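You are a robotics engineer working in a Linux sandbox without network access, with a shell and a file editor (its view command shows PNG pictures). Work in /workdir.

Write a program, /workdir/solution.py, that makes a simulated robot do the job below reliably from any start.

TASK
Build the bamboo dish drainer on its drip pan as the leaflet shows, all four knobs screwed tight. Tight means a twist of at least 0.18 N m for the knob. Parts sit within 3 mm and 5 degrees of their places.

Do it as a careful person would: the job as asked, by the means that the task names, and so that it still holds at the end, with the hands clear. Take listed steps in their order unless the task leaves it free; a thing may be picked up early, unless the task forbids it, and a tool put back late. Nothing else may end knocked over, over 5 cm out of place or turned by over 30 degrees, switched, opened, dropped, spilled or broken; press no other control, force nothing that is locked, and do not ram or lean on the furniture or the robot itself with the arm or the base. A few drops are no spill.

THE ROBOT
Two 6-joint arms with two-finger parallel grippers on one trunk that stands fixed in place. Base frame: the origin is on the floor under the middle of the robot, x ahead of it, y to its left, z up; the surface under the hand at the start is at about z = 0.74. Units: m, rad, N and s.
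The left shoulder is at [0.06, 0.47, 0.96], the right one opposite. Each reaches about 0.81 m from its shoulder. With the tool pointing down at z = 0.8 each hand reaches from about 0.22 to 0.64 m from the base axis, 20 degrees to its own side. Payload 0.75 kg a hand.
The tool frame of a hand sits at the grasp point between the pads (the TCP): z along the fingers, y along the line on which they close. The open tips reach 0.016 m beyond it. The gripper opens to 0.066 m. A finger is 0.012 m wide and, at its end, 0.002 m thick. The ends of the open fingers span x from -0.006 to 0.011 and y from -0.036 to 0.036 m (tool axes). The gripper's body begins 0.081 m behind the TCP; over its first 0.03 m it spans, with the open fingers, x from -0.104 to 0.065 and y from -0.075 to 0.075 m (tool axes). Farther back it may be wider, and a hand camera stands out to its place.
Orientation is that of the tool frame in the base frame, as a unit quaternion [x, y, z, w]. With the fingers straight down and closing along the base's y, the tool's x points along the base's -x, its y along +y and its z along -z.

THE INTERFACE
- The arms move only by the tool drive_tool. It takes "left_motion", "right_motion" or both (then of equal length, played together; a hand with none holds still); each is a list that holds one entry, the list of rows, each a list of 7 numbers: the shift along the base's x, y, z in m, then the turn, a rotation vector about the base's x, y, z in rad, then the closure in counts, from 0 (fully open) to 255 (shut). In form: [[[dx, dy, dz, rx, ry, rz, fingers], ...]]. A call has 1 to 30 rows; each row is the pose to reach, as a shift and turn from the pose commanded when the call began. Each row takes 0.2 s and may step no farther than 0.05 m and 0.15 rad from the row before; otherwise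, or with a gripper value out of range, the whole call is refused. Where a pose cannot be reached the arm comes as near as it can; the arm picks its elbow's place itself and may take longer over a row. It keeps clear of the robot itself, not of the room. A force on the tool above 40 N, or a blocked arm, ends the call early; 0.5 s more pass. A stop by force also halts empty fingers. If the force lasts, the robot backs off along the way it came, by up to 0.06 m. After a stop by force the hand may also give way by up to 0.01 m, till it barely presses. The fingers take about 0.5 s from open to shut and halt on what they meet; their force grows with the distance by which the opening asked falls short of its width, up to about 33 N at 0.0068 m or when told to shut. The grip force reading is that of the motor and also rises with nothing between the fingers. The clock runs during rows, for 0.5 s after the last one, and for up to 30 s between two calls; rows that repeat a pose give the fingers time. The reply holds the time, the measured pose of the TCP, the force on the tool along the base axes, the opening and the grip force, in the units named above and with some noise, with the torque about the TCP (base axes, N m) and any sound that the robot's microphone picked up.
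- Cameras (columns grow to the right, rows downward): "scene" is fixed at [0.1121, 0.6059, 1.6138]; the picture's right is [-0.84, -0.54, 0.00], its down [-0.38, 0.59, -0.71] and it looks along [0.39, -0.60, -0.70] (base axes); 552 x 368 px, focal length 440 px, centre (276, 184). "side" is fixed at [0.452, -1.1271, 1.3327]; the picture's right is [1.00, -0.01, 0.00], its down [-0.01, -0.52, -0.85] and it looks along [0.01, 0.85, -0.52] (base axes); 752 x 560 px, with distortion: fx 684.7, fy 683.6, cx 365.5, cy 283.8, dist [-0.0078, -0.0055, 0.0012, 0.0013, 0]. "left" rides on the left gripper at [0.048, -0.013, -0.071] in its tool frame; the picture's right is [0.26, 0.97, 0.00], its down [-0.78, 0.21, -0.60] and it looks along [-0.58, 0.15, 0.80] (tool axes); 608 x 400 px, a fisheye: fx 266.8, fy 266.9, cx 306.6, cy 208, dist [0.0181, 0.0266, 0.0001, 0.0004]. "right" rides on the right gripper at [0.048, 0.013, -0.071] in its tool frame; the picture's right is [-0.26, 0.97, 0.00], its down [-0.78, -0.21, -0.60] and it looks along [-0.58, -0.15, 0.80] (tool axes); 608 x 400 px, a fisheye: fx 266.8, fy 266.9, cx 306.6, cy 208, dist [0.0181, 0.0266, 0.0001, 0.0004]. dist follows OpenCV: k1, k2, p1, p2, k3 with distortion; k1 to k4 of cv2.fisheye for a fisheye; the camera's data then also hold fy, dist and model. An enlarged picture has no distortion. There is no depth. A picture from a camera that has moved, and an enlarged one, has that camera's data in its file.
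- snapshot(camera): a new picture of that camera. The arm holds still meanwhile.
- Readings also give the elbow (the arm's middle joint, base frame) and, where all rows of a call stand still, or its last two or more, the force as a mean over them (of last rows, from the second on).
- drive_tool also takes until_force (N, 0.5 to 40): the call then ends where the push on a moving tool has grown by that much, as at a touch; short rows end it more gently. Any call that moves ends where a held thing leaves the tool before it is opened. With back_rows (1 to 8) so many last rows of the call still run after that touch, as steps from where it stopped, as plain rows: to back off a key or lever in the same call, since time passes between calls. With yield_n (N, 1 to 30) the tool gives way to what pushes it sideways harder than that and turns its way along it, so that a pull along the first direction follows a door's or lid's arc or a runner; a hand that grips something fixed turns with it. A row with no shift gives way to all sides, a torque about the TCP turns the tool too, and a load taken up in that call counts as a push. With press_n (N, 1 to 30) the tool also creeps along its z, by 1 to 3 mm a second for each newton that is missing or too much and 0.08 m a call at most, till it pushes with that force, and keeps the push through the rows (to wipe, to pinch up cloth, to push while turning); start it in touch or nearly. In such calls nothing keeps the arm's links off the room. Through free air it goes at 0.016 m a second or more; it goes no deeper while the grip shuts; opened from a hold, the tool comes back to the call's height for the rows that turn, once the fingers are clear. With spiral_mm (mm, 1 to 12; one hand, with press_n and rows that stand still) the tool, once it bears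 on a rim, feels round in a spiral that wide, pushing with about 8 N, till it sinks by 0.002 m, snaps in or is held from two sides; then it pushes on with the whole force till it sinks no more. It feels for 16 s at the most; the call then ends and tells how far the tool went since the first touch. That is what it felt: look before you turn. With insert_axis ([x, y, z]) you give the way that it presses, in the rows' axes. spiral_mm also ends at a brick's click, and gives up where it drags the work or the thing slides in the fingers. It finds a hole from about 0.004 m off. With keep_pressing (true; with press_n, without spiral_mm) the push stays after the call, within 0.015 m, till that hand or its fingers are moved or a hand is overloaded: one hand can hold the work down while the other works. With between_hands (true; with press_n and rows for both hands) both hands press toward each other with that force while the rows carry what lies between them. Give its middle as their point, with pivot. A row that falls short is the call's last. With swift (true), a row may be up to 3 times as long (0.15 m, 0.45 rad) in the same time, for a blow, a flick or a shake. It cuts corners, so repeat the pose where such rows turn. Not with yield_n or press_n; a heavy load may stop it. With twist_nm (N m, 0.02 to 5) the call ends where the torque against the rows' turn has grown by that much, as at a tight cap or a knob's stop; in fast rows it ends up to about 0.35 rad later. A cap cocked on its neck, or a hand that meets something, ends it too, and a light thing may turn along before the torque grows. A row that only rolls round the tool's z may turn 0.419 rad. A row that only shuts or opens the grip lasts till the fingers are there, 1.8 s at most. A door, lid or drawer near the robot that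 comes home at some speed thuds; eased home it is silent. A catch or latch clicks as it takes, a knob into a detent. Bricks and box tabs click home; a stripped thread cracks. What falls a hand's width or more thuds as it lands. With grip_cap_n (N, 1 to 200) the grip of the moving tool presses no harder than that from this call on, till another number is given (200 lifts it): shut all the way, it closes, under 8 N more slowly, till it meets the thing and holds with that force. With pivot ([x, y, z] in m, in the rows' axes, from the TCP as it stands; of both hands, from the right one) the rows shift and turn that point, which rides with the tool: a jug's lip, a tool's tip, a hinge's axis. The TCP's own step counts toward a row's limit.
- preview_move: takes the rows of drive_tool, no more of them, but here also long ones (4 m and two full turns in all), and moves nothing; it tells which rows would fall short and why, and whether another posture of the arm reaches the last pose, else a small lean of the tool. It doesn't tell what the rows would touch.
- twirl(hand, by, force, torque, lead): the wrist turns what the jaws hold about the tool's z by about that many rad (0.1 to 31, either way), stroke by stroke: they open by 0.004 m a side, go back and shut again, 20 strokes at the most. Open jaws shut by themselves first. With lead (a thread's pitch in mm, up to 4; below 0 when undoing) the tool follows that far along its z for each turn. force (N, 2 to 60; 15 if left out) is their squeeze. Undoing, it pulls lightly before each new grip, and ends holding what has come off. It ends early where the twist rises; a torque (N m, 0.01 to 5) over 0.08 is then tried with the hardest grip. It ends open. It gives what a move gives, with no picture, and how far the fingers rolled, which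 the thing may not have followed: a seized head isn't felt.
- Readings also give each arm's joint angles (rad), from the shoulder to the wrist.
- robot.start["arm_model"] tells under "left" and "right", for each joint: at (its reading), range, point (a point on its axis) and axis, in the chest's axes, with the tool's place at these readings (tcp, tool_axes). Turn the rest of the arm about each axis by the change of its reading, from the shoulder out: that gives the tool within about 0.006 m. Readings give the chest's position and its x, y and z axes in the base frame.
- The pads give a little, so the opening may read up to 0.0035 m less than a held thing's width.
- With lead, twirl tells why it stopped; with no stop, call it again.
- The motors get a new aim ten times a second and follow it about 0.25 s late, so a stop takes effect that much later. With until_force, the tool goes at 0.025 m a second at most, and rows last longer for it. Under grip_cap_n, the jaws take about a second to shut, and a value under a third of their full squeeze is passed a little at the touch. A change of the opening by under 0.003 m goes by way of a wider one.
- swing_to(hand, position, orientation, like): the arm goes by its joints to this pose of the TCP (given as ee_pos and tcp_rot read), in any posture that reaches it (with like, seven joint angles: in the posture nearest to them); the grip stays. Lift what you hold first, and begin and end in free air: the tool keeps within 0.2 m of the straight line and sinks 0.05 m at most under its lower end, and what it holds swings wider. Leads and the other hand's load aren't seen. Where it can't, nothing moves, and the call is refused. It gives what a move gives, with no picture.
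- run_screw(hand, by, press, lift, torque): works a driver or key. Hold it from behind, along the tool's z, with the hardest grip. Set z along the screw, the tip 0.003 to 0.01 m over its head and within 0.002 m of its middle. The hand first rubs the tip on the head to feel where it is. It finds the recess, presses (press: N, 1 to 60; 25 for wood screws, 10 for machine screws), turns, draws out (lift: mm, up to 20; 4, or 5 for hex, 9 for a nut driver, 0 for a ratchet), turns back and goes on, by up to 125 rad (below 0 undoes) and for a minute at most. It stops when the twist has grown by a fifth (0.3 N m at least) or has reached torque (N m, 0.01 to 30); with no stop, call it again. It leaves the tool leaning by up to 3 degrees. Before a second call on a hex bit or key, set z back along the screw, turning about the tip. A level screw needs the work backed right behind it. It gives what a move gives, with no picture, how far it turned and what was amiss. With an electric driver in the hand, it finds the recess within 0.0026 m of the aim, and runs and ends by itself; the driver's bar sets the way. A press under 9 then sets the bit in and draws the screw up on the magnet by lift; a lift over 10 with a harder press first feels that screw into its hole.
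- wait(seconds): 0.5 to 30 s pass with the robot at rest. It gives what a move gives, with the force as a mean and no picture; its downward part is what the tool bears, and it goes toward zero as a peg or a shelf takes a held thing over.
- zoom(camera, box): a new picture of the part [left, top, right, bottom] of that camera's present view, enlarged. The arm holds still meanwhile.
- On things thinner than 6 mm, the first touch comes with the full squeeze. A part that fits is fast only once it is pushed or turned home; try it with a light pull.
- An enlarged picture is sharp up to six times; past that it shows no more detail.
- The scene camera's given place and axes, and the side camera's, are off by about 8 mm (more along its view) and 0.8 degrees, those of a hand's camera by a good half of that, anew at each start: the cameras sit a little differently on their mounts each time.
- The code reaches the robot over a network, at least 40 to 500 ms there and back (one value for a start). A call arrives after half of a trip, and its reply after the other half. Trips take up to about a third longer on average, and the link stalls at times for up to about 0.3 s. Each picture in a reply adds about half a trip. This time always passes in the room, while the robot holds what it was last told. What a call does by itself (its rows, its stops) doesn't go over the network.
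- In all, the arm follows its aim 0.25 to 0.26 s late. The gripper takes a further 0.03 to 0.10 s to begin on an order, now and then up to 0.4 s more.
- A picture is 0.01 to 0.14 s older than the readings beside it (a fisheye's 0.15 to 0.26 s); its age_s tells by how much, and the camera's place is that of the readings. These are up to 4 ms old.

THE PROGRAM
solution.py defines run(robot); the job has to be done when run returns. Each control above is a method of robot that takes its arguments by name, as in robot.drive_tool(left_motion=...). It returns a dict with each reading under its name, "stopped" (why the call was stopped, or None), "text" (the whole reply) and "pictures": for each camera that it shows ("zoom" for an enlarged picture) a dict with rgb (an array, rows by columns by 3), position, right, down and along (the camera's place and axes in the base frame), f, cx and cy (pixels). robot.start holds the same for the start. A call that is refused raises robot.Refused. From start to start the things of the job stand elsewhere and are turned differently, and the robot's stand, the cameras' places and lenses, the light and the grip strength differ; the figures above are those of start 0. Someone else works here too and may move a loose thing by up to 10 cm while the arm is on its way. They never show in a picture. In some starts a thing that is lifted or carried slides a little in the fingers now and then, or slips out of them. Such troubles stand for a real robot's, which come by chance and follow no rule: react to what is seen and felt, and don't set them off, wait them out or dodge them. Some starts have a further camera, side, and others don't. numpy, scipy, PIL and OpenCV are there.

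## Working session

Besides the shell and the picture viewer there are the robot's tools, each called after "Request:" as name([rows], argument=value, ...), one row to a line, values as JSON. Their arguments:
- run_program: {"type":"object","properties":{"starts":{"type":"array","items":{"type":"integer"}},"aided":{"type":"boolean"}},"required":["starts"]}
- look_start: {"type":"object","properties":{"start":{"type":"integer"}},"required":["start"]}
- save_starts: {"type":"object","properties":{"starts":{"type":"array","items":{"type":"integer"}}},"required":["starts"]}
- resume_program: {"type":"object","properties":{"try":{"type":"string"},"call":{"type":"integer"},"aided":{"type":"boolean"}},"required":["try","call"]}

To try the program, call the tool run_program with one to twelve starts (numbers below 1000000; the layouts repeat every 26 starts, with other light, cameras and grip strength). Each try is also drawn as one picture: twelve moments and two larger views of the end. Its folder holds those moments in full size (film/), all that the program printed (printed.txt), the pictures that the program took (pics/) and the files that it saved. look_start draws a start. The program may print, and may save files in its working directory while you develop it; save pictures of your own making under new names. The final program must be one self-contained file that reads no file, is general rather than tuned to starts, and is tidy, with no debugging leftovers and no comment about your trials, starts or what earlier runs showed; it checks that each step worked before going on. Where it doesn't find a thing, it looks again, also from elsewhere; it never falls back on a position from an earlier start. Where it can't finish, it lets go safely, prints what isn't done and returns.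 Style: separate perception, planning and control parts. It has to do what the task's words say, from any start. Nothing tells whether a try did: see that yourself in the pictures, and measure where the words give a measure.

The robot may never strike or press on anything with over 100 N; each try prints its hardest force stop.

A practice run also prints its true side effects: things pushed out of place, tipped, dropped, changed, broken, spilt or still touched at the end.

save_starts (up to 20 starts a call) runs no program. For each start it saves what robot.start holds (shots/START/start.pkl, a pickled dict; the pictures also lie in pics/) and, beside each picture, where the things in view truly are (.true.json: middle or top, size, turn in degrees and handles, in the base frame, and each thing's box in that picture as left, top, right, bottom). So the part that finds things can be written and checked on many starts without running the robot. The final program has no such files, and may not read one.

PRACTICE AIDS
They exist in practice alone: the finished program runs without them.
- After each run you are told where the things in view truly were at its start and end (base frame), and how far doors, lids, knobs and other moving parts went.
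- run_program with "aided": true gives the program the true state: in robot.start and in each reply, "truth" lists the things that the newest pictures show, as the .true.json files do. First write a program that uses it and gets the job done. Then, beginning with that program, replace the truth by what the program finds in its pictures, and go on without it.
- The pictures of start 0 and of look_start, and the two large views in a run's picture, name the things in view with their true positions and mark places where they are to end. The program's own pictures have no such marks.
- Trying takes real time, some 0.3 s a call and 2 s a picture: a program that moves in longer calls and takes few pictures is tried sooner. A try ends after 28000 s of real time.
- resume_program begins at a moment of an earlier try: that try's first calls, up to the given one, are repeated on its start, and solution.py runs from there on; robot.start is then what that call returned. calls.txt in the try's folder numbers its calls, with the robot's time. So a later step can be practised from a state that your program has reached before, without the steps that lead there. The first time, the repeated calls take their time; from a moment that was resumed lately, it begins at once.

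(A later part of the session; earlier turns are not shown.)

```bash
cd /workdir && ls && wc -l src/*.py dev/*.py
```

```text
__pycache__
build.py
dev
last.sh
layouts.py
mont.py
ov.py
pics
runs
shots
solution.py
src
start0
   151 src/a_geometry.py
   103 src/b_kit.py
   113 src/c_kinematics.py
   696 src/d_perception.py
   166 src/e_space.py
   413 src/f_grasps.py
   170 src/g_control.py
   145 src/h_workshop.py
   202 src/i_handling.py
    89 src/j_job.py
    41 dev/ba1.py
    42 dev/ba2.py
    86 dev/base.py
    16 dev/chroma.py
    16 dev/col1.py
    12 dev/d1.py
    15 dev/d2.py
     3 dev/d3.py
    12 dev/d4.py
   185 dev/e1.py
     9 dev/ed.py
    36 dev/exp.py
    15 dev/fing.py
    13 dev/hand1.py
    60 dev/harness.py
    28 dev/kin1.py
    16 dev/kin2.py
    16 dev/kin3.py
  2267 dev/lib.py
    46 dev/mock.py
    12 dev/plot.py
    14 dev/s1.py
     5 dev/s2.py
    18 dev/s3.py
    29 dev/sift1.py
    47 dev/sim.py
    10 dev/t1.py
    20 dev/t2.py
     8 dev/t3.py
    30 dev/tools.py
   135 dev/vis.py
  5510 total
```

```bash
cd /workdir && cat src/a_geometry.py src/b_kit.py src/c_kinematics.py
```

```text
"""Builds the bamboo dish drainer on its drip pan with a two-armed robot.

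The file has these parts: geometry, the kit, the robot's kinematics, perception
(pictures to poses), planning (poses to grasps and places), control (the arms) and the job.
Lengths are in metres, angles in radians, poses are 4 x 4 matrices.
"""
import itertools
from dataclasses import dataclass
from functools import cached_property

import cv2
import numpy as np
from scipy.spatial import ConvexHull
from scipy.spatial.distance import cdist
from scipy.spatial.transform import Rotation

# ======================================================================================
# Geometry
# ======================================================================================

X, Y, Z = np.eye(3)
MM = 0.001
TABLE = 0.74


def rotation(vector):
    return Rotation.from_rotvec(np.reshape(vector, (-1, 3))).as_matrix().reshape(np.shape(vector) + (3,))


def rotation_vector(matrix):
    return Rotation.from_matrix(matrix).as_rotvec()


def length(vectors):
    return np.linalg.norm(vectors, axis=-1)


def unit(vectors):
    return vectors / np.maximum(length(vectors), 1e-12)[..., None]


def wrap(angle, period=2 * np.pi):
    return (angle + period / 2) % period - period / 2


def pose(axes=np.eye(3), place=(0.0, 0.0, 0.0)):
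    """One pose, or a stack of poses where the arguments are stacks."""
    axes, place = np.asarray(axes), np.asarray(place)
    result = np.zeros(np.broadcast_shapes(axes.shape[:-2], place.shape[:-1]) + (4, 4))
    result[..., :3, :3], result[..., :3, 3], result[..., 3, 3] = axes, place, 1.0
    return result


def shift(vector):
    return pose(place=vector)


def turn(axis, angle):
    return pose(rotation(np.multiply.outer(angle, axis)))


def inverse(frame):
    back = np.swapaxes(frame[..., :3, :3], -1, -2)
    return pose(back, -(back @ frame[..., :3, 3:])[..., 0])


def transform(frame, points):
    """Points under one pose; a list of points under a stack of poses gives a stack of lists."""
    moved = np.asarray(points) @ np.swapaxes(frame[..., :3, :3], -1, -2)
    return moved + (frame[:3, 3] if frame.ndim == 2 else frame[..., None, :3, 3])


def small_pose(twist):
    return pose(rotation(twist[3:]), twist[:3])


def difference(goal, start):
    """The shift and the rotation vector, in base axes, that lead from start to goal."""
    return np.r_[goal[:3, 3] - start[:3, 3], rotation_vector(goal[:3, :3] @ start[:3, :3].T)]


def displaced(frame, step):
    return pose(rotation(step[3:]) @ frame[:3, :3], frame[:3, 3] + step[:3])


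def adjoint(frame):
    """Carries a twist (shift, turn) from a frame's own axes to its parent's."""
    axes = frame[:3, :3]
    result = np.zeros((6, 6))
    result[:3, :3] = result[3:, 3:] = axes
    x, y, z = frame[:3, 3]
    result[:3, 3:] = np.array([[0, -z, y], [z, 0, -x], [-y, x, 0]]) @ axes
    return result


def heading(frame):
    return np.arctan2(frame[..., 1, 0], frame[..., 0, 0])


def flat_pose(x, y, yaw, z=TABLE):
    x, y, yaw, z = np.broadcast_arrays(x, y, yaw, z)
    return pose(rotation(yaw[..., None] * Z), np.stack([x, y, z], -1))


def aligning(source, target):
    """The least rotation that turns one direction into another."""
    return Rotation.align_vectors([target], [source])[0].as_matrix()


class Solid:
    """A convex solid of one material, given by its corners in millimetres."""

    def __init__(self, corners, material):
        self.corners = np.array(corners, float) * MM
        self.material = material
        self.low, self.high = self.corners.min(0), self.corners.max(0)
        self.middle = self.corners.mean(0)
        self.radius = length(self.corners - self.middle).max()
        hull = ConvexHull(self.corners)
        planes = hull.equations
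        face, corner = np.nonzero(hull.neighbors > np.arange(len(planes))[:, None])
        other = hull.neighbors[face, corner]
        sharp = (planes[face, :3] * planes[other, :3]).sum(1) < 1 - 1e-7
        ends = [hull.simplices[face, (corner + k) % 3] for k in (1, 2)]
        self.edges = self.corners[np.stack(ends, 1)[sharp]]
        self.edge_planes = np.stack([planes[face], planes[other]], 1)[sharp]
        self.planes = planes[np.unique(planes.round(6), axis=0, return_index=True)[1]]


def cloud(solids, spacing):
    """Points spread over solids, about so far apart."""
    lines = [np.linspace(a, b, int(length(a - b) / spacing) + 2) for solid in solids for a, b in (
        solid.edges if len(solid.corners) > 12 else itertools.combinations(solid.corners, 2))]
    points = np.vstack([solid.corners for solid in solids] + lines)
    return points[np.unique((points / spacing).round(), axis=0, return_index=True)[1]]


def box(xs, ys, zs):
    return list(itertools.product(xs, ys, zs))


def lathe(profile, x=0.0, y=0.0, sides=24):
    """Corners of a round solid with the given (radius, height) profile."""
    swell = 2 / (1 + np.cos(np.pi / sides))
    return [(x + swell * r * np.cos(a), y + swell * r * np.sin(a), z)
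            for r, z in profile for a in np.arange(sides) * 2 * np.pi / sides]


def rounded_rectangle(half_x, half_y, radius, z):
    return [(sx * (half_x - radius + radius * np.cos(a)), sy * (half_y - radius + radius * np.sin(a)), z)
            for sx in (-1, 1) for sy in (-1, 1) for a in np.linspace(0, np.pi / 2, 5)]
# ======================================================================================
# The kit. A part's frame lies under its middle, x along its length, z up as built.
# ======================================================================================

SOCKET_X, SOCKET_Y = 115.0, 85.0
PAN_FLOOR = 3.7
POST_TOP, STUD_TOP, BAR_TOP = 88.0, 113.0, 45.0
SLAT_PITCH, SLAT_NOTCH = 30.0, 4.0
RAIL_TOP, TENON, THREAD = 14.0, 13.0, 5.0
LONG_PEG_HOLES = (-78.0, -26.0, 26.0, 78.0)
SHORT_PEG_HOLES = (-65.0, 0.0, 65.0)


class Kind:
    """A kind of part: its solids, and the rolls about its x axis in which it can lie."""

    def __init__(self, name, solids, rolls=(0,), is_round=False):
        self.name, self.solids, self.is_round = name, solids, is_round
        self.material = solids[0].material
        self.corners = np.vstack([solid.corners for solid in solids])
        self.low, self.high = self.corners.min(0), self.corners.max(0)
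        self.middle = (self.low + self.high) / 2
        self.bounds = np.array(box(*zip(self.low, self.high)))
        self.cloud = cloud(solids, 0.008)
        self.spins = turn(Z, np.linspace(0, 2 * np.pi, 16 if is_round else 2, endpoint=False))
        self.rests = []
        for roll in rolls:
            rolled = turn(X, np.radians(roll)) @ shift(-solids[0].middle)
            self.rests.append(shift(-Z * transform(rolled, self.corners)[:, 2].min()) @ rolled)


def pan_solids():
    tray = rounded_rectangle(129, 99, 2, 0) + rounded_rectangle(139.2, 109.2, 13, 12.7)
    return [Solid(tray, "steel")] + [
        Solid(lathe([(15, 3), (15, 24.5), (13.5, 26)], x, y), "steel")
        for x in (-SOCKET_X, SOCKET_X) for y in (-SOCKET_Y, SOCKET_Y)]


def frame_solids():
    solids = [Solid(box((-76, 76), (-6, 6), (31.5, BAR_TOP)), "bamboo")]
    for x in (-SOCKET_Y, SOCKET_Y):
        solids.append(Solid(lathe([(9, 0), (10, 1), (10, POST_TOP)], x), "bamboo"))
        solids.append(Solid(lathe([(2.75, POST_TOP), (2.75, STUD_TOP - 1), (1.8, STUD_TOP)], x, sides=12), "bamboo"))
    for k in range(-3, 3):
        low, high = max(k * SLAT_PITCH + 6.6, -76), min((k + 1) * SLAT_PITCH - 6.6, 76)
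        tooth = box((low, high), (-6, 6), (BAR_TOP, 50.8)) + box((low + 1.5, high - 1.5), (-5, 5), (52.3,))
        solids.append(Solid(tooth, "bamboo"))
    return solids


def slat_solids():
    spans = ((-133, -121.6), (-108.4, 108.4), (121.6, 133))
    return [Solid(box((-133, 133), (-6, 6), (SLAT_NOTCH, 15.3)) + box((-132.3, 132.3), (-5.3, 5.3), (16,)), "bamboo")] + [
        Solid(box((low, high), (-6, 6), (1.5, SLAT_NOTCH)) + box((low + 1.5, high - 1.5), (-5, 5), (0,)), "bamboo")
        for low, high in spans]


def rail_solids(peg_holes):
    holes = [(x, 4.0) for x in peg_holes] + [(-SOCKET_X, 3.4), (SOCKET_X, 3.4)]
    return [Solid(box((-133, 133), (-11, 11), (0, RAIL_TOP)), "rail")] + [
        Solid(lathe([(r, z - 0.02), (r, z + 0.02)], x, sides=16), "hole") for x, r in holes for z in (0, RAIL_TOP)]


def peg_solids(height):
    return [Solid(lathe([(6.5, TENON), (6.5, height - 12), (3, height)]), "bamboo"),
            Solid(lathe([(3, 0), (3.9, 1), (3.9, TENON)], sides=16), "bamboo")]


PAN = Kind("drip pan", pan_solids())
BLOCK = Kind("peg block", [Solid(box((-85, 85), (-40, 40), (0, 20)), "block")])
FRAME = Kind("end frame", frame_solids(), (90,))
SLAT = Kind("slat", slat_solids(), (0, 90, 180))
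LONG_RAIL = Kind("four-peg rail", rail_solids(LONG_PEG_HOLES), (0, 90))
SHORT_RAIL = Kind("three-peg rail", rail_solids(SHORT_PEG_HOLES), (0, 90))
KNOB = Kind("knob", [Solid(lathe([(13.9, 0), (13.9, 12), (11.8, 15)]), "knob")], (0, 90), is_round=True)
LONG_PEG = Kind("long peg", peg_solids(113), (90,), is_round=True)
SHORT_PEG = Kind("short peg", peg_solids(78), (90,), is_round=True)
RAILS, PEGS = (LONG_RAIL, SHORT_RAIL), (LONG_PEG, SHORT_PEG)

LOOSE_KINDS = [PAN, BLOCK, LONG_RAIL, SHORT_RAIL] + 2 * [FRAME] + 5 * [SLAT] + 4 * [KNOB]
PEGS_IN_BLOCK = ([(LONG_PEG, shift(np.array([x, 21, 7]) * MM)) for x in (-63, -21, 21, 63)]
                 + [(SHORT_PEG, shift(np.array([x, -21, 7]) * MM)) for x in (-42, 0, 42)])


class Seat:
    """A part's place on the pan. Its key points meet the bearing parts when it is still entry above that place."""

    def __init__(self, kind, bearer, place, entry, keys=(0,), yaw=0.0):
        self.kind, self.bearer, self.entry = kind, bearer, entry * MM
        self.local = shift(np.array(place) * MM) @ turn(Z, yaw)
        self.keys = np.outer(keys, X) * MM


ENDS, SIDES = (-SOCKET_X, SOCKET_X), (-SOCKET_Y, SOCKET_Y)
DECK = PAN_FLOOR + POST_TOP + RAIL_TOP
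LEAFLET = [
    [Seat(FRAME, PAN, (x, 0, PAN_FLOOR), 26 - PAN_FLOOR, SIDES, np.pi / 2) for x in ENDS],
    [Seat(SLAT, FRAME, (0, k * SLAT_PITCH, PAN_FLOOR + BAR_TOP - SLAT_NOTCH), 11.3, ENDS) for k in range(-2, 3)],
    [Seat(kind, FRAME, (0, y, DECK - RAIL_TOP), STUD_TOP - POST_TOP, ENDS) for kind, y in zip((SHORT_RAIL, LONG_RAIL), SIDES)],
    [Seat(KNOB, FRAME, (x, y, DECK), STUD_TOP - POST_TOP - RAIL_TOP) for x in ENDS for y in SIDES],
    [Seat(LONG_PEG, LONG_RAIL, (x, SOCKET_Y, DECK - TENON), TENON) for x in LONG_PEG_HOLES],
    [Seat(SHORT_PEG, SHORT_RAIL, (x, -SOCKET_Y, DECK - TENON), TENON) for x in SHORT_PEG_HOLES],
]
# ======================================================================================
# The robot's kinematics
# ======================================================================================

UPPER_ARM, FOREARM, WRIST_TO_TOOL = np.array([0.06, 0.0, 0.3]), 0.3, 0.1997
FINGER_TIP, FINGER_MIDDLE, FULL_OPENING = 0.016, 0.0025, 0.066
JOINT_LOW = np.array([-2.0, -1.2, 0.5, -1.9, 0.3, -2.9])
JOINT_HIGH = np.array([2.0, 1.17, 2.7, 1.9, 2.1, 2.9])
CAMERA_MOUNTS = {
    "left": pose(rotation([-0.5438, -0.4183, 1.2639]), [0.0479, -0.0127, -0.0715]),
    "right": pose(rotation([-0.4479, -0.5825, 1.7596]), [0.0480, 0.0127, -0.0708]),
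}
FINGER = Solid(box((-2, 7), (0, 2), (16,)) + box((-25, 30), (3, 24), (-42,)) + box((-17, 22), (4, 25), (-75,)), "robot")
HAND = [Solid(corners, "robot") for corners in (
    box((-20, 22), (-75, 75), (-97, -74)), box((20, 65), (-24, 24), (-96, -73)),
    box((-118, -40), (-25, 25), (-138, -95)), box((-40, 25), (-27, 27), (-222, -86)))]
LINK = Solid(box((-28, 28), (-32, 32), (-20, 320)), "robot")


class Linkage:
    """An arm's geometry, with the errors of its readings as far as they have been learnt.

    The errors are six joint offsets, a twist of the shoulder and a twist of the camera's mount.
    """

    SPREAD = np.r_[0.015, 0.02, 0.02, 0.04, 0.04, 0.06, [0.004] * 3, 0.004, 0.004, 1e-4, [0.005] * 3, [0.006] * 3]

    def __init__(self, name, shoulder):
        self.name, self.shoulder = name, np.array(shoulder)
        self.side = np.sign(shoulder[1])
        self.errors = np.zeros(18)
        self.slots = None
        self.joints, self.gap = np.zeros(6), FULL_OPENING

    @staticmethod
    def chain(base, joints):
        """The frames of the six joints and of the tool, for a posture or a stack of them."""
        turns = rotation(np.array([Z, Y, Y, Z, Y, Z]) * joints[..., None])
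        links = np.moveaxis(pose(turns, [0 * Z, 0 * Z, UPPER_ARM, FOREARM * Z, 0 * Z, 0 * Z]), -3, 0)
        return np.stack(list(itertools.accumulate([base, *links, shift(WRIST_TO_TOOL * Z)], np.matmul))[1:], -3)

    @staticmethod
    def axes(frames):
        return frames[np.arange(6), :3, [2, 1, 1, 2, 1, 2]]

    @staticmethod
    def angles(base, tools):
        """Joint angles, elbow up, for a tool pose or a stack of them; beyond reach the elbow is straight."""
        local = inverse(base) @ tools
        wrist = local[..., :3, 3] - WRIST_TO_TOOL * local[..., :3, 2]
        upper, crook = length(UPPER_ARM), np.arctan2(UPPER_ARM[0], UPPER_ARM[2])
        bend = np.arccos(np.clip((length(wrist) ** 2 - upper ** 2 - FOREARM ** 2) / (2 * upper * FOREARM), -1, 1))
        waist = np.arctan2(wrist[..., 1], wrist[..., 0])
        lean = (np.arctan2(length(wrist[..., :2]), wrist[..., 2])
                - np.arctan2(FOREARM * np.sin(bend), upper + FOREARM * np.cos(bend)))
        cw, sw, cp, sp = np.cos(waist), np.sin(waist), np.cos(lean + bend), np.sin(lean + bend)
        forearm = np.stack([cw * cp, sw * cp, -sp, -sw, cw, 0 * cw, cw * sp, sw * sp, cp], -1)
        m = forearm.reshape(waist.shape + (3, 3)) @ local[..., :3, :3]
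        return np.stack([waist, lean - crook, bend + crook, np.arctan2(m[..., 1, 2], m[..., 0, 2]),
                         np.arccos(np.clip(m[..., 2, 2], -1, 1)), np.arctan2(m[..., 2, 1], -m[..., 2, 0])], -1)

    def read_pose(self, joints):
        """The tool pose as the robot itself reckons it."""
        return self.chain(shift(self.shoulder), joints)[..., -1, :, :]

    def read_joints(self, tool):
        return self.angles(shift(self.shoulder), tool)

    def base(self):
        return shift(self.shoulder) @ small_pose(self.errors[6:12])

    def mount(self):
        return CAMERA_MOUNTS[self.name] @ small_pose(self.errors[12:])

    def frames(self, joints=None):
        return self.chain(self.base(), (self.joints if joints is None else joints) + self.errors[:6])

    def pose(self, joints=None):
        """The true tool pose."""
        return self.frames(joints)[..., -1, :, :]

    def solve(self, tools):
        """The joint readings at which the tool truly has these poses."""
        return self.angles(self.base(), tools) - self.errors[:6]

    def slack(self, tools):
        """How far the joints stay within their working range; below zero a pose is out of reach."""
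        joints = self.solve(tools)
        return np.minimum(joints - JOINT_LOW, JOINT_HIGH - joints).min(-1)

    def jacobian(self, joints):
        frames = self.frames(joints)
        axes = self.axes(frames)
        return np.vstack([np.cross(axes, frames[-1, :3, 3] - frames[:6, :3, 3]).T, axes.T])

    def twists(self, size, joints=None):
        """How the tool moves, as a twist in the base frame, with each of the estimator's unknowns."""
        frames = self.frames(joints)
        axes = self.axes(frames)
        result = np.zeros((6, size))
        result[:, self.slots[:6]] = np.vstack([np.cross(frames[:6, :3, 3], axes).T, axes.T])
        result[:, self.slots[6:12]] = adjoint(self.base())
        return result

    def solids(self, joints, gap, fingers_only=False):
        """The arm as a list of (solid, pose)."""
        frames = self.frames(joints)
        finger = shift(Y * gap / 2)
        mirror = shift(2 * FINGER_MIDDLE * X) @ turn(Z, np.pi)
        result = [(FINGER, frames[-1] @ finger), (FINGER, frames[-1] @ mirror @ finger)]
        if not fingers_only:
            result += [(solid, frames[-1]) for solid in HAND] + [(LINK, frames[2]), (LINK, frames[1])]
        return result
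```

```bash
cd /workdir && sed -n 1,360p src/d_perception.py
```

```text
# ======================================================================================
# Perception: colours
# ======================================================================================

# Colours are (lightness, red - green, green - blue) in a picture scaled so that the table
# has TABLE_RGB. Each material has a few shades, each followed by its spread.
TABLE_RGB = np.array([130.0, 112.0, 94.0])
PALETTE = {
    "table": [(135, 19, 18, 22, 4, 4), (100, 17, 17, 18, 4, 4), (62, 12, 13, 16, 3.5, 4)],
    "bamboo": [(195, 35, 62, 35, 8, 9), (135, 31, 56, 30, 6, 9), (80, 24, 48, 22, 6, 9), (180, 10, 52, 30, 12, 9)],
    "rail": [(120, 42, 26, 24, 6, 7), (88, 44, 36, 20, 7, 8), (48, 30, 28, 14, 6, 7)],
    "knob": [(80, 23, 14, 14, 3.5, 4.5), (50, 24, 17, 14, 3.5, 5), (27, 18, 14, 10, 3.5, 5)],
    "block": [(148, 53, 49, 25, 6, 7), (80, 40, 48, 20, 5, 7)],
    "steel": [(170, 0, -3, 40, 6, 8), (95, 0, 2, 28, 5, 6)],
    "hole": [(24, 18, 11, 14, 5, 5), (55, 27, 18, 14, 5, 6)],
    "robot": [(12, 1, 2, 12, 3, 5), (22, 6, 9, 10, 3, 4)],
}
MATERIALS = list(PALETTE)
SHADES = np.array([shade for shades in PALETTE.values() for shade in shades], np.float32)
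FIRST_SHADES = np.cumsum([0] + [len(shades) for shades in PALETTE.values()])[:-1]
TYPICAL = np.array([(110, 18, 18), (140, 32, 56), (100, 44, 30), (50, 24, 17), (140, 53, 49), (120, 1, 1),
                    (35, 20, 14), (15, 1, 3)], np.float32)
CONTRAST_SCALE = np.array([40, 7, 8], np.float32)
FEATURES = np.array([[0.5, 0.5, 0], [1, -1, 0], [0, 1, -1]])
ROBOT = MATERIALS.index("robot")


def likeness(colours):
    """For a list of colours, how well each material fits, from 0 to 1."""
    weights = SHADES[:, 3:] ** -2
    misfit = (colours ** 2 @ weights.T - 2 * colours @ (SHADES[:, :3] * weights).T
              + (SHADES[:, :3] ** 2 * weights).sum(1))
    return (1 + np.minimum.reduceat(misfit, FIRST_SHADES, axis=1) / 6) ** -4


def sample(image, pixels):
    """Bilinear samples of an image at a two-dimensional array of pixels."""
    return cv2.remap(image, pixels.astype(np.float32), None, cv2.INTER_LINEAR, borderMode=cv2.BORDER_REPLICATE)


def table_colour(views):
    """The commonest bright colour where these views meet the table's plane."""
    colours = []
    for view in views:
        pixels = np.mgrid[6:view.size[0]:16, 6:view.size[1]:16].reshape(2, -1).T
        camera = view.pose()
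        rays = view.rays(pixels, camera)
        points = camera[:3, 3] + rays * (TABLE - camera[2, 3]) / np.minimum(rays[:, 2:], -1e-6)
        pixels = pixels[(abs(points[:, 0] - 0.56) < 0.22) & (abs(points[:, 1]) < 0.6)]
        colours.append(view.rgb[pixels[:, 1], pixels[:, 0]])
    colours = np.vstack(colours)
    keys = np.log(colours + 4) @ FEATURES.T / (0.3, 0.025, 0.03)
    bright = keys[:, 0] > np.percentile(keys[:, 0], 90) - 3.5
    colours, keys = colours[bright], keys[bright]
    seeds = keys[::len(keys) // 200 + 1]
    apart = length(keys - seeds[:, None])
    return np.median(colours[apart[np.exp(-apart ** 2 / 2).sum(1).argmax()] < 2], axis=0)


# ======================================================================================
# Perception: outlines in one picture
# ======================================================================================

class View:
    """An enlarged, hence undistorted, picture from a hand's camera."""

    PLAY = np.r_[[0.0003] * 3, [0.001] * 3]

    def __init__(self, picture, linkage, other):
        self.linkage, self.gap = linkage, linkage.gap
        self.other, self.other_posture = other, (other.joints.copy(), other.gap)
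        left, _, right = np.linalg.svd(np.array([picture["right"], picture["down"], picture["along"]]).T)
        camera = pose(left @ right, picture["position"])
        self.joints = linkage.read_joints(camera @ inverse(CAMERA_MOUNTS[linkage.name]))
        self.focal, self.centre = picture["f"], np.array([picture["cx"], picture["cy"]]) - 0.5
        self.rgb = cv2.GaussianBlur(np.asarray(picture["rgb"], np.float32), (0, 0), 0.7)
        self.size = np.array(self.rgb.shape[1::-1])
        self.colours = None
        self.play = np.zeros(6)

    def balance(self, table_rgb):
        self.colours = cv2.transform(self.rgb, FEATURES * (TABLE_RGB / table_rgb))
        self.rgb = None

    def pose(self):
        return self.linkage.pose(self.joints) @ small_pose(self.play) @ self.linkage.mount()

    def project(self, points, camera):
        """Pixels and depths of points in the base frame."""
        local = transform(inverse(camera), points)
        return self.focal * local[..., :2] / np.maximum(local[..., 2:], 1e-3) + self.centre, local[..., 2]

    def rays(self, pixels, camera):
        return np.c_[(pixels - self.centre) / self.focal, np.ones(len(pixels))] @ camera[:3, :3].T

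    def contains(self, pixels, margin=4):
        return ((pixels > margin) & (pixels < self.size - 1 - margin)).all(-1)

    def robot_solids(self):
        return self.linkage.solids(self.joints, self.gap, True) + self.other.solids(*self.other_posture)


def cast(solids, eye, rays):
    """The depth and the material at which each ray first meets one of the (solid, pose) pairs."""
    depth, material = np.full(len(rays), np.inf), np.zeros(len(rays), int)
    directions = unit(rays)
    for solid, frame in solids:
        towards = transform(frame, solid.middle) - eye
        spare = towards @ towards - solid.radius ** 2
        near = np.flatnonzero(directions @ towards > np.sqrt(spare)) if spare > 0 else np.arange(len(rays))
        if not len(near):
            continue
        normals = solid.planes[:, :3] @ frame[:3, :3].T
        rate = normals @ rays[near].T + 1e-12
        reach = -(normals @ (eye - frame[:3, 3]) + solid.planes[:, 3])[:, None] / rate
        enter = np.where(rate < 0, reach, -np.inf).max(0)
        hit = (enter > 0) & (enter < np.where(rate > 0, reach, np.inf).min(0)) & (enter < depth[near])
        depth[near[hit]], material[near[hit]] = enter[hit], MATERIALS.index(solid.material)
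    return depth, material


def silhouette(solid, eye, spacing):
    """Points on a solid's outline, spacing radians apart as seen from the eye, with outward normals."""
    sides = solid.edge_planes[..., :3] @ eye + solid.edge_planes[..., 3]
    edges = solid.edges[sides[:, 0] * sides[:, 1] < 0]
    first, second = unit(edges[:, 0] - eye), unit(edges[:, 1] - eye)
    spans = length(first - second) / spacing
    ends = np.cumsum(spans)
    marks = np.arange(0.5, spans.sum())
    edge = np.searchsorted(ends, marks)
    share = ((ends[edge] - marks) / spans[edge])[:, None]
    weights = np.stack([share, 1 - share], 1) / length(edges[edge] - eye)[..., None]
    normals = unit(np.cross(first[edge], second[edge]))
    return (edges[edge] * weights).sum(1) / weights.sum(1), -normals * np.sign(normals @ (solid.middle - eye))[:, None]


class Outline:
    """Points where the outlines of parts should show in a view, and the edges found near them."""

    def __init__(self, view, parts, scenery):
        self.view, self.parts = view, parts
        camera = view.pose()
        eye = camera[:3, 3]
        rows = [np.zeros((0, 8))]
        for index, part in enumerate(parts):
            frame = part.pose()
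            pixels, depth = view.project(transform(frame, part.kind.bounds), camera)
            if (depth < 0.02).all() or (pixels.max(0) < 0).any() or (pixels.min(0) > view.size).any():
                continue
            for solid in part.kind.solids:
                spacing = (2.5 if solid.radius < 0.02 else 5.0) / view.focal
                points, normals = silhouette(solid, transform(inverse(frame), eye), spacing)
                tags = np.full((len(points), 2), (index, MATERIALS.index(solid.material)))
                rows.append(np.hstack([points, normals, tags]))
        self.rows = np.vstack(rows)
        self.locate()
        rays = view.rays(self.pixels, camera) * self.depth[:, None]
        grazing = (unit(rays)[:, 2] > -0.3) & (length(rays) > 0.17)
        self.keep((self.depth > 0.02) & view.contains(self.pixels) & ~grazing)
        probes = np.vstack([self.pixels - 1.5 * self.normals, self.pixels + 2.5 * self.normals])
        depths, materials = cast(scenery + view.robot_solids(), eye, view.rays(probes, camera))
        (inner_depth, outer_depth), (inner, outer) = depths.reshape(2, -1), materials.reshape(2, -1)
        self.rows = np.c_[self.rows, outer]
        self.keep((inner == self.inside) & (abs(inner_depth - self.depth) < 0.012)
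                  & (outer != inner) & (outer != ROBOT) & (outer_depth > self.depth - 0.006))
        self.edges = self.strength = self.hidden = self.matched = None

    def keep(self, chosen):
        self.rows = self.rows[chosen]
        self.locate()

    def locate(self):
        """Projects the points by the present estimate; levers tell how a twist moves them across the outline."""
        camera = self.view.pose()
        self.owner, self.inside = self.rows[:, 6].astype(int), self.rows[:, 7].astype(int)
        frames = np.array([part.pose() for part in self.parts]).reshape(-1, 4, 4)[self.owner]
        points = (frames[:, :3, :3] @ self.rows[:, :3, None])[..., 0] + frames[:, :3, 3]
        self.normals = unit((frames[:, :3, :3] @ self.rows[:, 3:6, None])[..., 0] @ camera[:3, :2])
        self.pixels, self.depth = self.view.project(points, camera)
        slope = ((self.pixels - self.view.centre) * self.normals).sum(1)
        gradient = np.c_[self.normals * self.view.focal, -slope] @ camera[:3, :3].T / self.depth[:, None]
        self.levers = np.c_[gradient, np.cross(points, gradient)]
        self.groups = [(self.parts[index], np.flatnonzero(self.owner == index)) for index in np.unique(self.owner)]

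    def search(self, reach):
        """Finds, up to reach pixels across the outline, the three best edges of the right colours."""
        steps = np.arange(-int(reach.max()) - 4, int(reach.max()) + 5.0)
        lines = self.pixels[:, None] + steps[:, None] * self.normals[:, None]
        along = self.normals[:, None, ::-1] * (1.5, -1.5)
        colours = sum(sample(self.view.colours, lines + k * along) for k in (-1, 0, 1)) / 3
        outside = self.rows[:, 8].astype(int)
        contrast = TYPICAL[self.inside] - TYPICAL[outside]
        key = contrast / CONTRAST_SCALE ** 2
        signal = (colours @ (key / (key * contrast).sum(1)[:, None])[..., None])[..., 0]
        slope = signal[:, :-2] - signal[:, 2:]
        before, here, after = slope[:, 2:-4], slope[:, 3:-3], slope[:, 4:-2]
        drop = (signal[:, 1:-7] + signal[:, 2:-6] - signal[:, 6:-2] - signal[:, 7:-1]) / 2
        row, column = np.nonzero((here >= before) & (here > after) & (drop > 0.22) & (here > 0.1)
                                 & (abs(steps[4:-4]) <= reach[:, None]) & self.view.contains(lines[:, 4:-4], 2))
        rivals = np.tile(np.isin(MATERIALS, ("table", "steel", "robot", "bamboo")), (len(row), 1))
        count = np.arange(len(row))
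        rivals[count, outside[row]], rivals[count, self.inside[row]] = True, False
        shares = []
        for first in (1, 6):
            fits = likeness((colours[row, column + first] + colours[row, column + first + 1]) / 2)
            own = fits[count, self.inside[row]]
            shares.append(own / (own + (fits * rivals).max(1) + 1e-4))
        strength = np.zeros(here.shape)
        strength[row, column] = (np.minimum(drop[row, column] / 0.7, 1) * shares[0] * (1 - shares[1])
                                 * (fits.argmax(1) != ROBOT))
        offsets = steps[4:-4] + 0.5 * (before - after) / np.minimum(before - 2 * here + after, -1e-6)
        best = np.argsort(-strength / (1 + (steps[4:-4] / reach[:, None]) ** 2), axis=1)[:, :3]
        self.strength = np.take_along_axis(strength * (strength > 0.2), best, 1)
        self.edges = self.pixels[:, None] + np.take_along_axis(offsets, best, 1)[..., None] * self.normals[:, None]
        beside = colours[:, len(steps) // 2 + np.array([-2, 3])].reshape(-1, 3)
        self.hidden = (likeness(beside).argmax(1) == ROBOT).reshape(-1, 2).any(1)

    def noise(self):
        """The pixels by which an edge may miss a rightly placed outline."""
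        return np.hypot(0.5, 0.00025 * self.view.focal / self.depth)

    def residuals(self, scale):
        """For each point, the way to its likeliest edge in pixels, and a weight that discounts strays."""
        offsets = ((self.edges - self.pixels[:, None]) * self.normals[:, None]).sum(2)
        weights = self.strength / (1 + (offsets / scale[:, None]) ** 2) ** 2
        chosen = np.arange(len(offsets)), weights.argmax(1)
        self.matched = (self.strength[chosen] > 0) & (abs(offsets[chosen]) < 3 * self.noise())
        return offsets[chosen], weights[chosen]


@dataclass
class Evidence:
    """How many outline points of a part should have shown, and the share that did."""
    points: int = 0
    share: float = 0.0

    @property
    def confirms(self):
        return self.points >= 12 and self.share >= 0.5

    @property
    def refutes(self):
        return self.points >= 12 and self.share < 0.3


def weigh_evidence(part, outlines):
    """The few points that alone fix a direction, such as a slat's ends, count for more."""
    rows = [np.c_[outline.levers[group, :3], outline.matched[group]][~outline.hidden[group]]
            for outline in outlines for owner, group in outline.groups if owner is part]
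    rows = np.vstack(rows + [np.zeros((0, 4))])
    if not len(rows):
        return Evidence()
    ways, matched = unit(rows[:, :3]), rows[:, 3]
    weights = (ways @ np.linalg.inv(ways.T @ ways / len(ways) + 0.1 * np.eye(3)) * ways).sum(1)
    return Evidence(len(rows), np.average(matched, weights=weights))


# ======================================================================================
# Perception: the estimate of the whole scene
# ======================================================================================

class Part:
    """A thing of the kit. It rides on its parent: the pan, the block, a hand, or None for the table."""

    def __init__(self, kind, parent=None, local=None):
        self.kind, self.parent, self.local = kind, parent, local
        self.slots = self.seat = self.last_place = None

    def __str__(self):
        return self.kind.name

    def root(self):
        return self.parent.root() if isinstance(self.parent, Part) else self

    @property
    def located(self):
        return self.local is not None and self.root().local is not None

    def pose(self):
        return self.local if self.parent is None else self.parent.pose() @ self.local

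    def middle(self):
        return transform(self.pose(), self.kind.middle)

    def twists(self, size):
        result = np.zeros((6, size)) if self.parent is None else self.parent.twists(size)
        result[:, self.slots] = adjoint(self.pose())
        return result


def lying(shift_spread, turn_spread):
    """The spread of a part that lies flat on something level."""
    return np.array([shift_spread, shift_spread, 0.0001, 0.0007, 0.0007, turn_spread])


class Scene:
    """A Kalman filter over the arms' errors and the parts' poses, fed with outlines."""

    def __init__(self, linkages):
        self.linkages = linkages
        self.parts = [Part(kind) for kind in LOOSE_KINDS]
        self.pan, self.block = self.parts[:2]
        self.parts += [Part(kind, self.block, local) for kind, local in PEGS_IN_BLOCK]
        size = 0
        for thing in self.linkages + self.parts:
            count = 6 if isinstance(thing, Part) else 18
            thing.slots, size = np.arange(size, size + count), size + count
        self.covariance = np.zeros((size, size))
        self.start_afresh()
        self.fixtures, self.table = [], None

    def other(self, linkage):
        return self.linkages[linkage is self.linkages[0]]

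    def start_afresh(self):
        """Keeps the estimate, but forgets how well it is known."""
        self.covariance[:] = 0
        for linkage in self.linkages:
            self.covariance[linkage.slots, linkage.slots] = Linkage.SPREAD ** 2
        for part in self.parts:
            if part.parent is self.block:
                self.covariance[part.slots, part.slots] = np.array([3e-4, 3e-4, 2e-4, 0.01, 0.01, 0]) ** 2
            elif part.located:
                self.loosen(part, lying(0.02, 0.1))

    def located(self):
        return [part for part in self.parts if part.located]

    def group(self, root):
        return [part for part in self.parts if part.root() is root and part.local is not None]

    def solids(self, without=()):
        frames = {part: part.pose() for part in self.located() if part not in without}
        return [(solid, frame) for part, frame in frames.items() for solid in part.kind.solids]

    def save(self):
        return (self.covariance.copy(), [linkage.errors.copy() for linkage in self.linkages],
                [(part.parent, part.local, part.seat) for part in self.parts])

    def restore(self, saved):
        self.covariance = saved[0].copy()
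        for linkage, errors in zip(self.linkages, saved[1]):
            linkage.errors = errors.copy()
        for part, state in zip(self.parts, saved[2]):
            part.parent, part.local, part.seat = state

    def put(self, part, parent, frame, spread, about=None):
        """Takes a part to be at this pose in the base frame, give or take the spread."""
        part.parent, part.seat = parent, None
        part.local = frame if parent is None else inverse(parent.pose()) @ frame
        self.covariance[part.slots, :] = self.covariance[:, part.slots] = 0
        self.loosen(part, spread, about)

    def loosen(self, part, spread, about=None):
        """Allows that a part has moved by the spread: a twist in the frame about, or in base axes."""
        about = shift(part.middle()) if about is None else about
        carry = adjoint(inverse(part.pose()) @ about) * spread
        self.covariance[np.ix_(part.slots, part.slots)] += carry @ carry.T

    def sway(self, angle):
```

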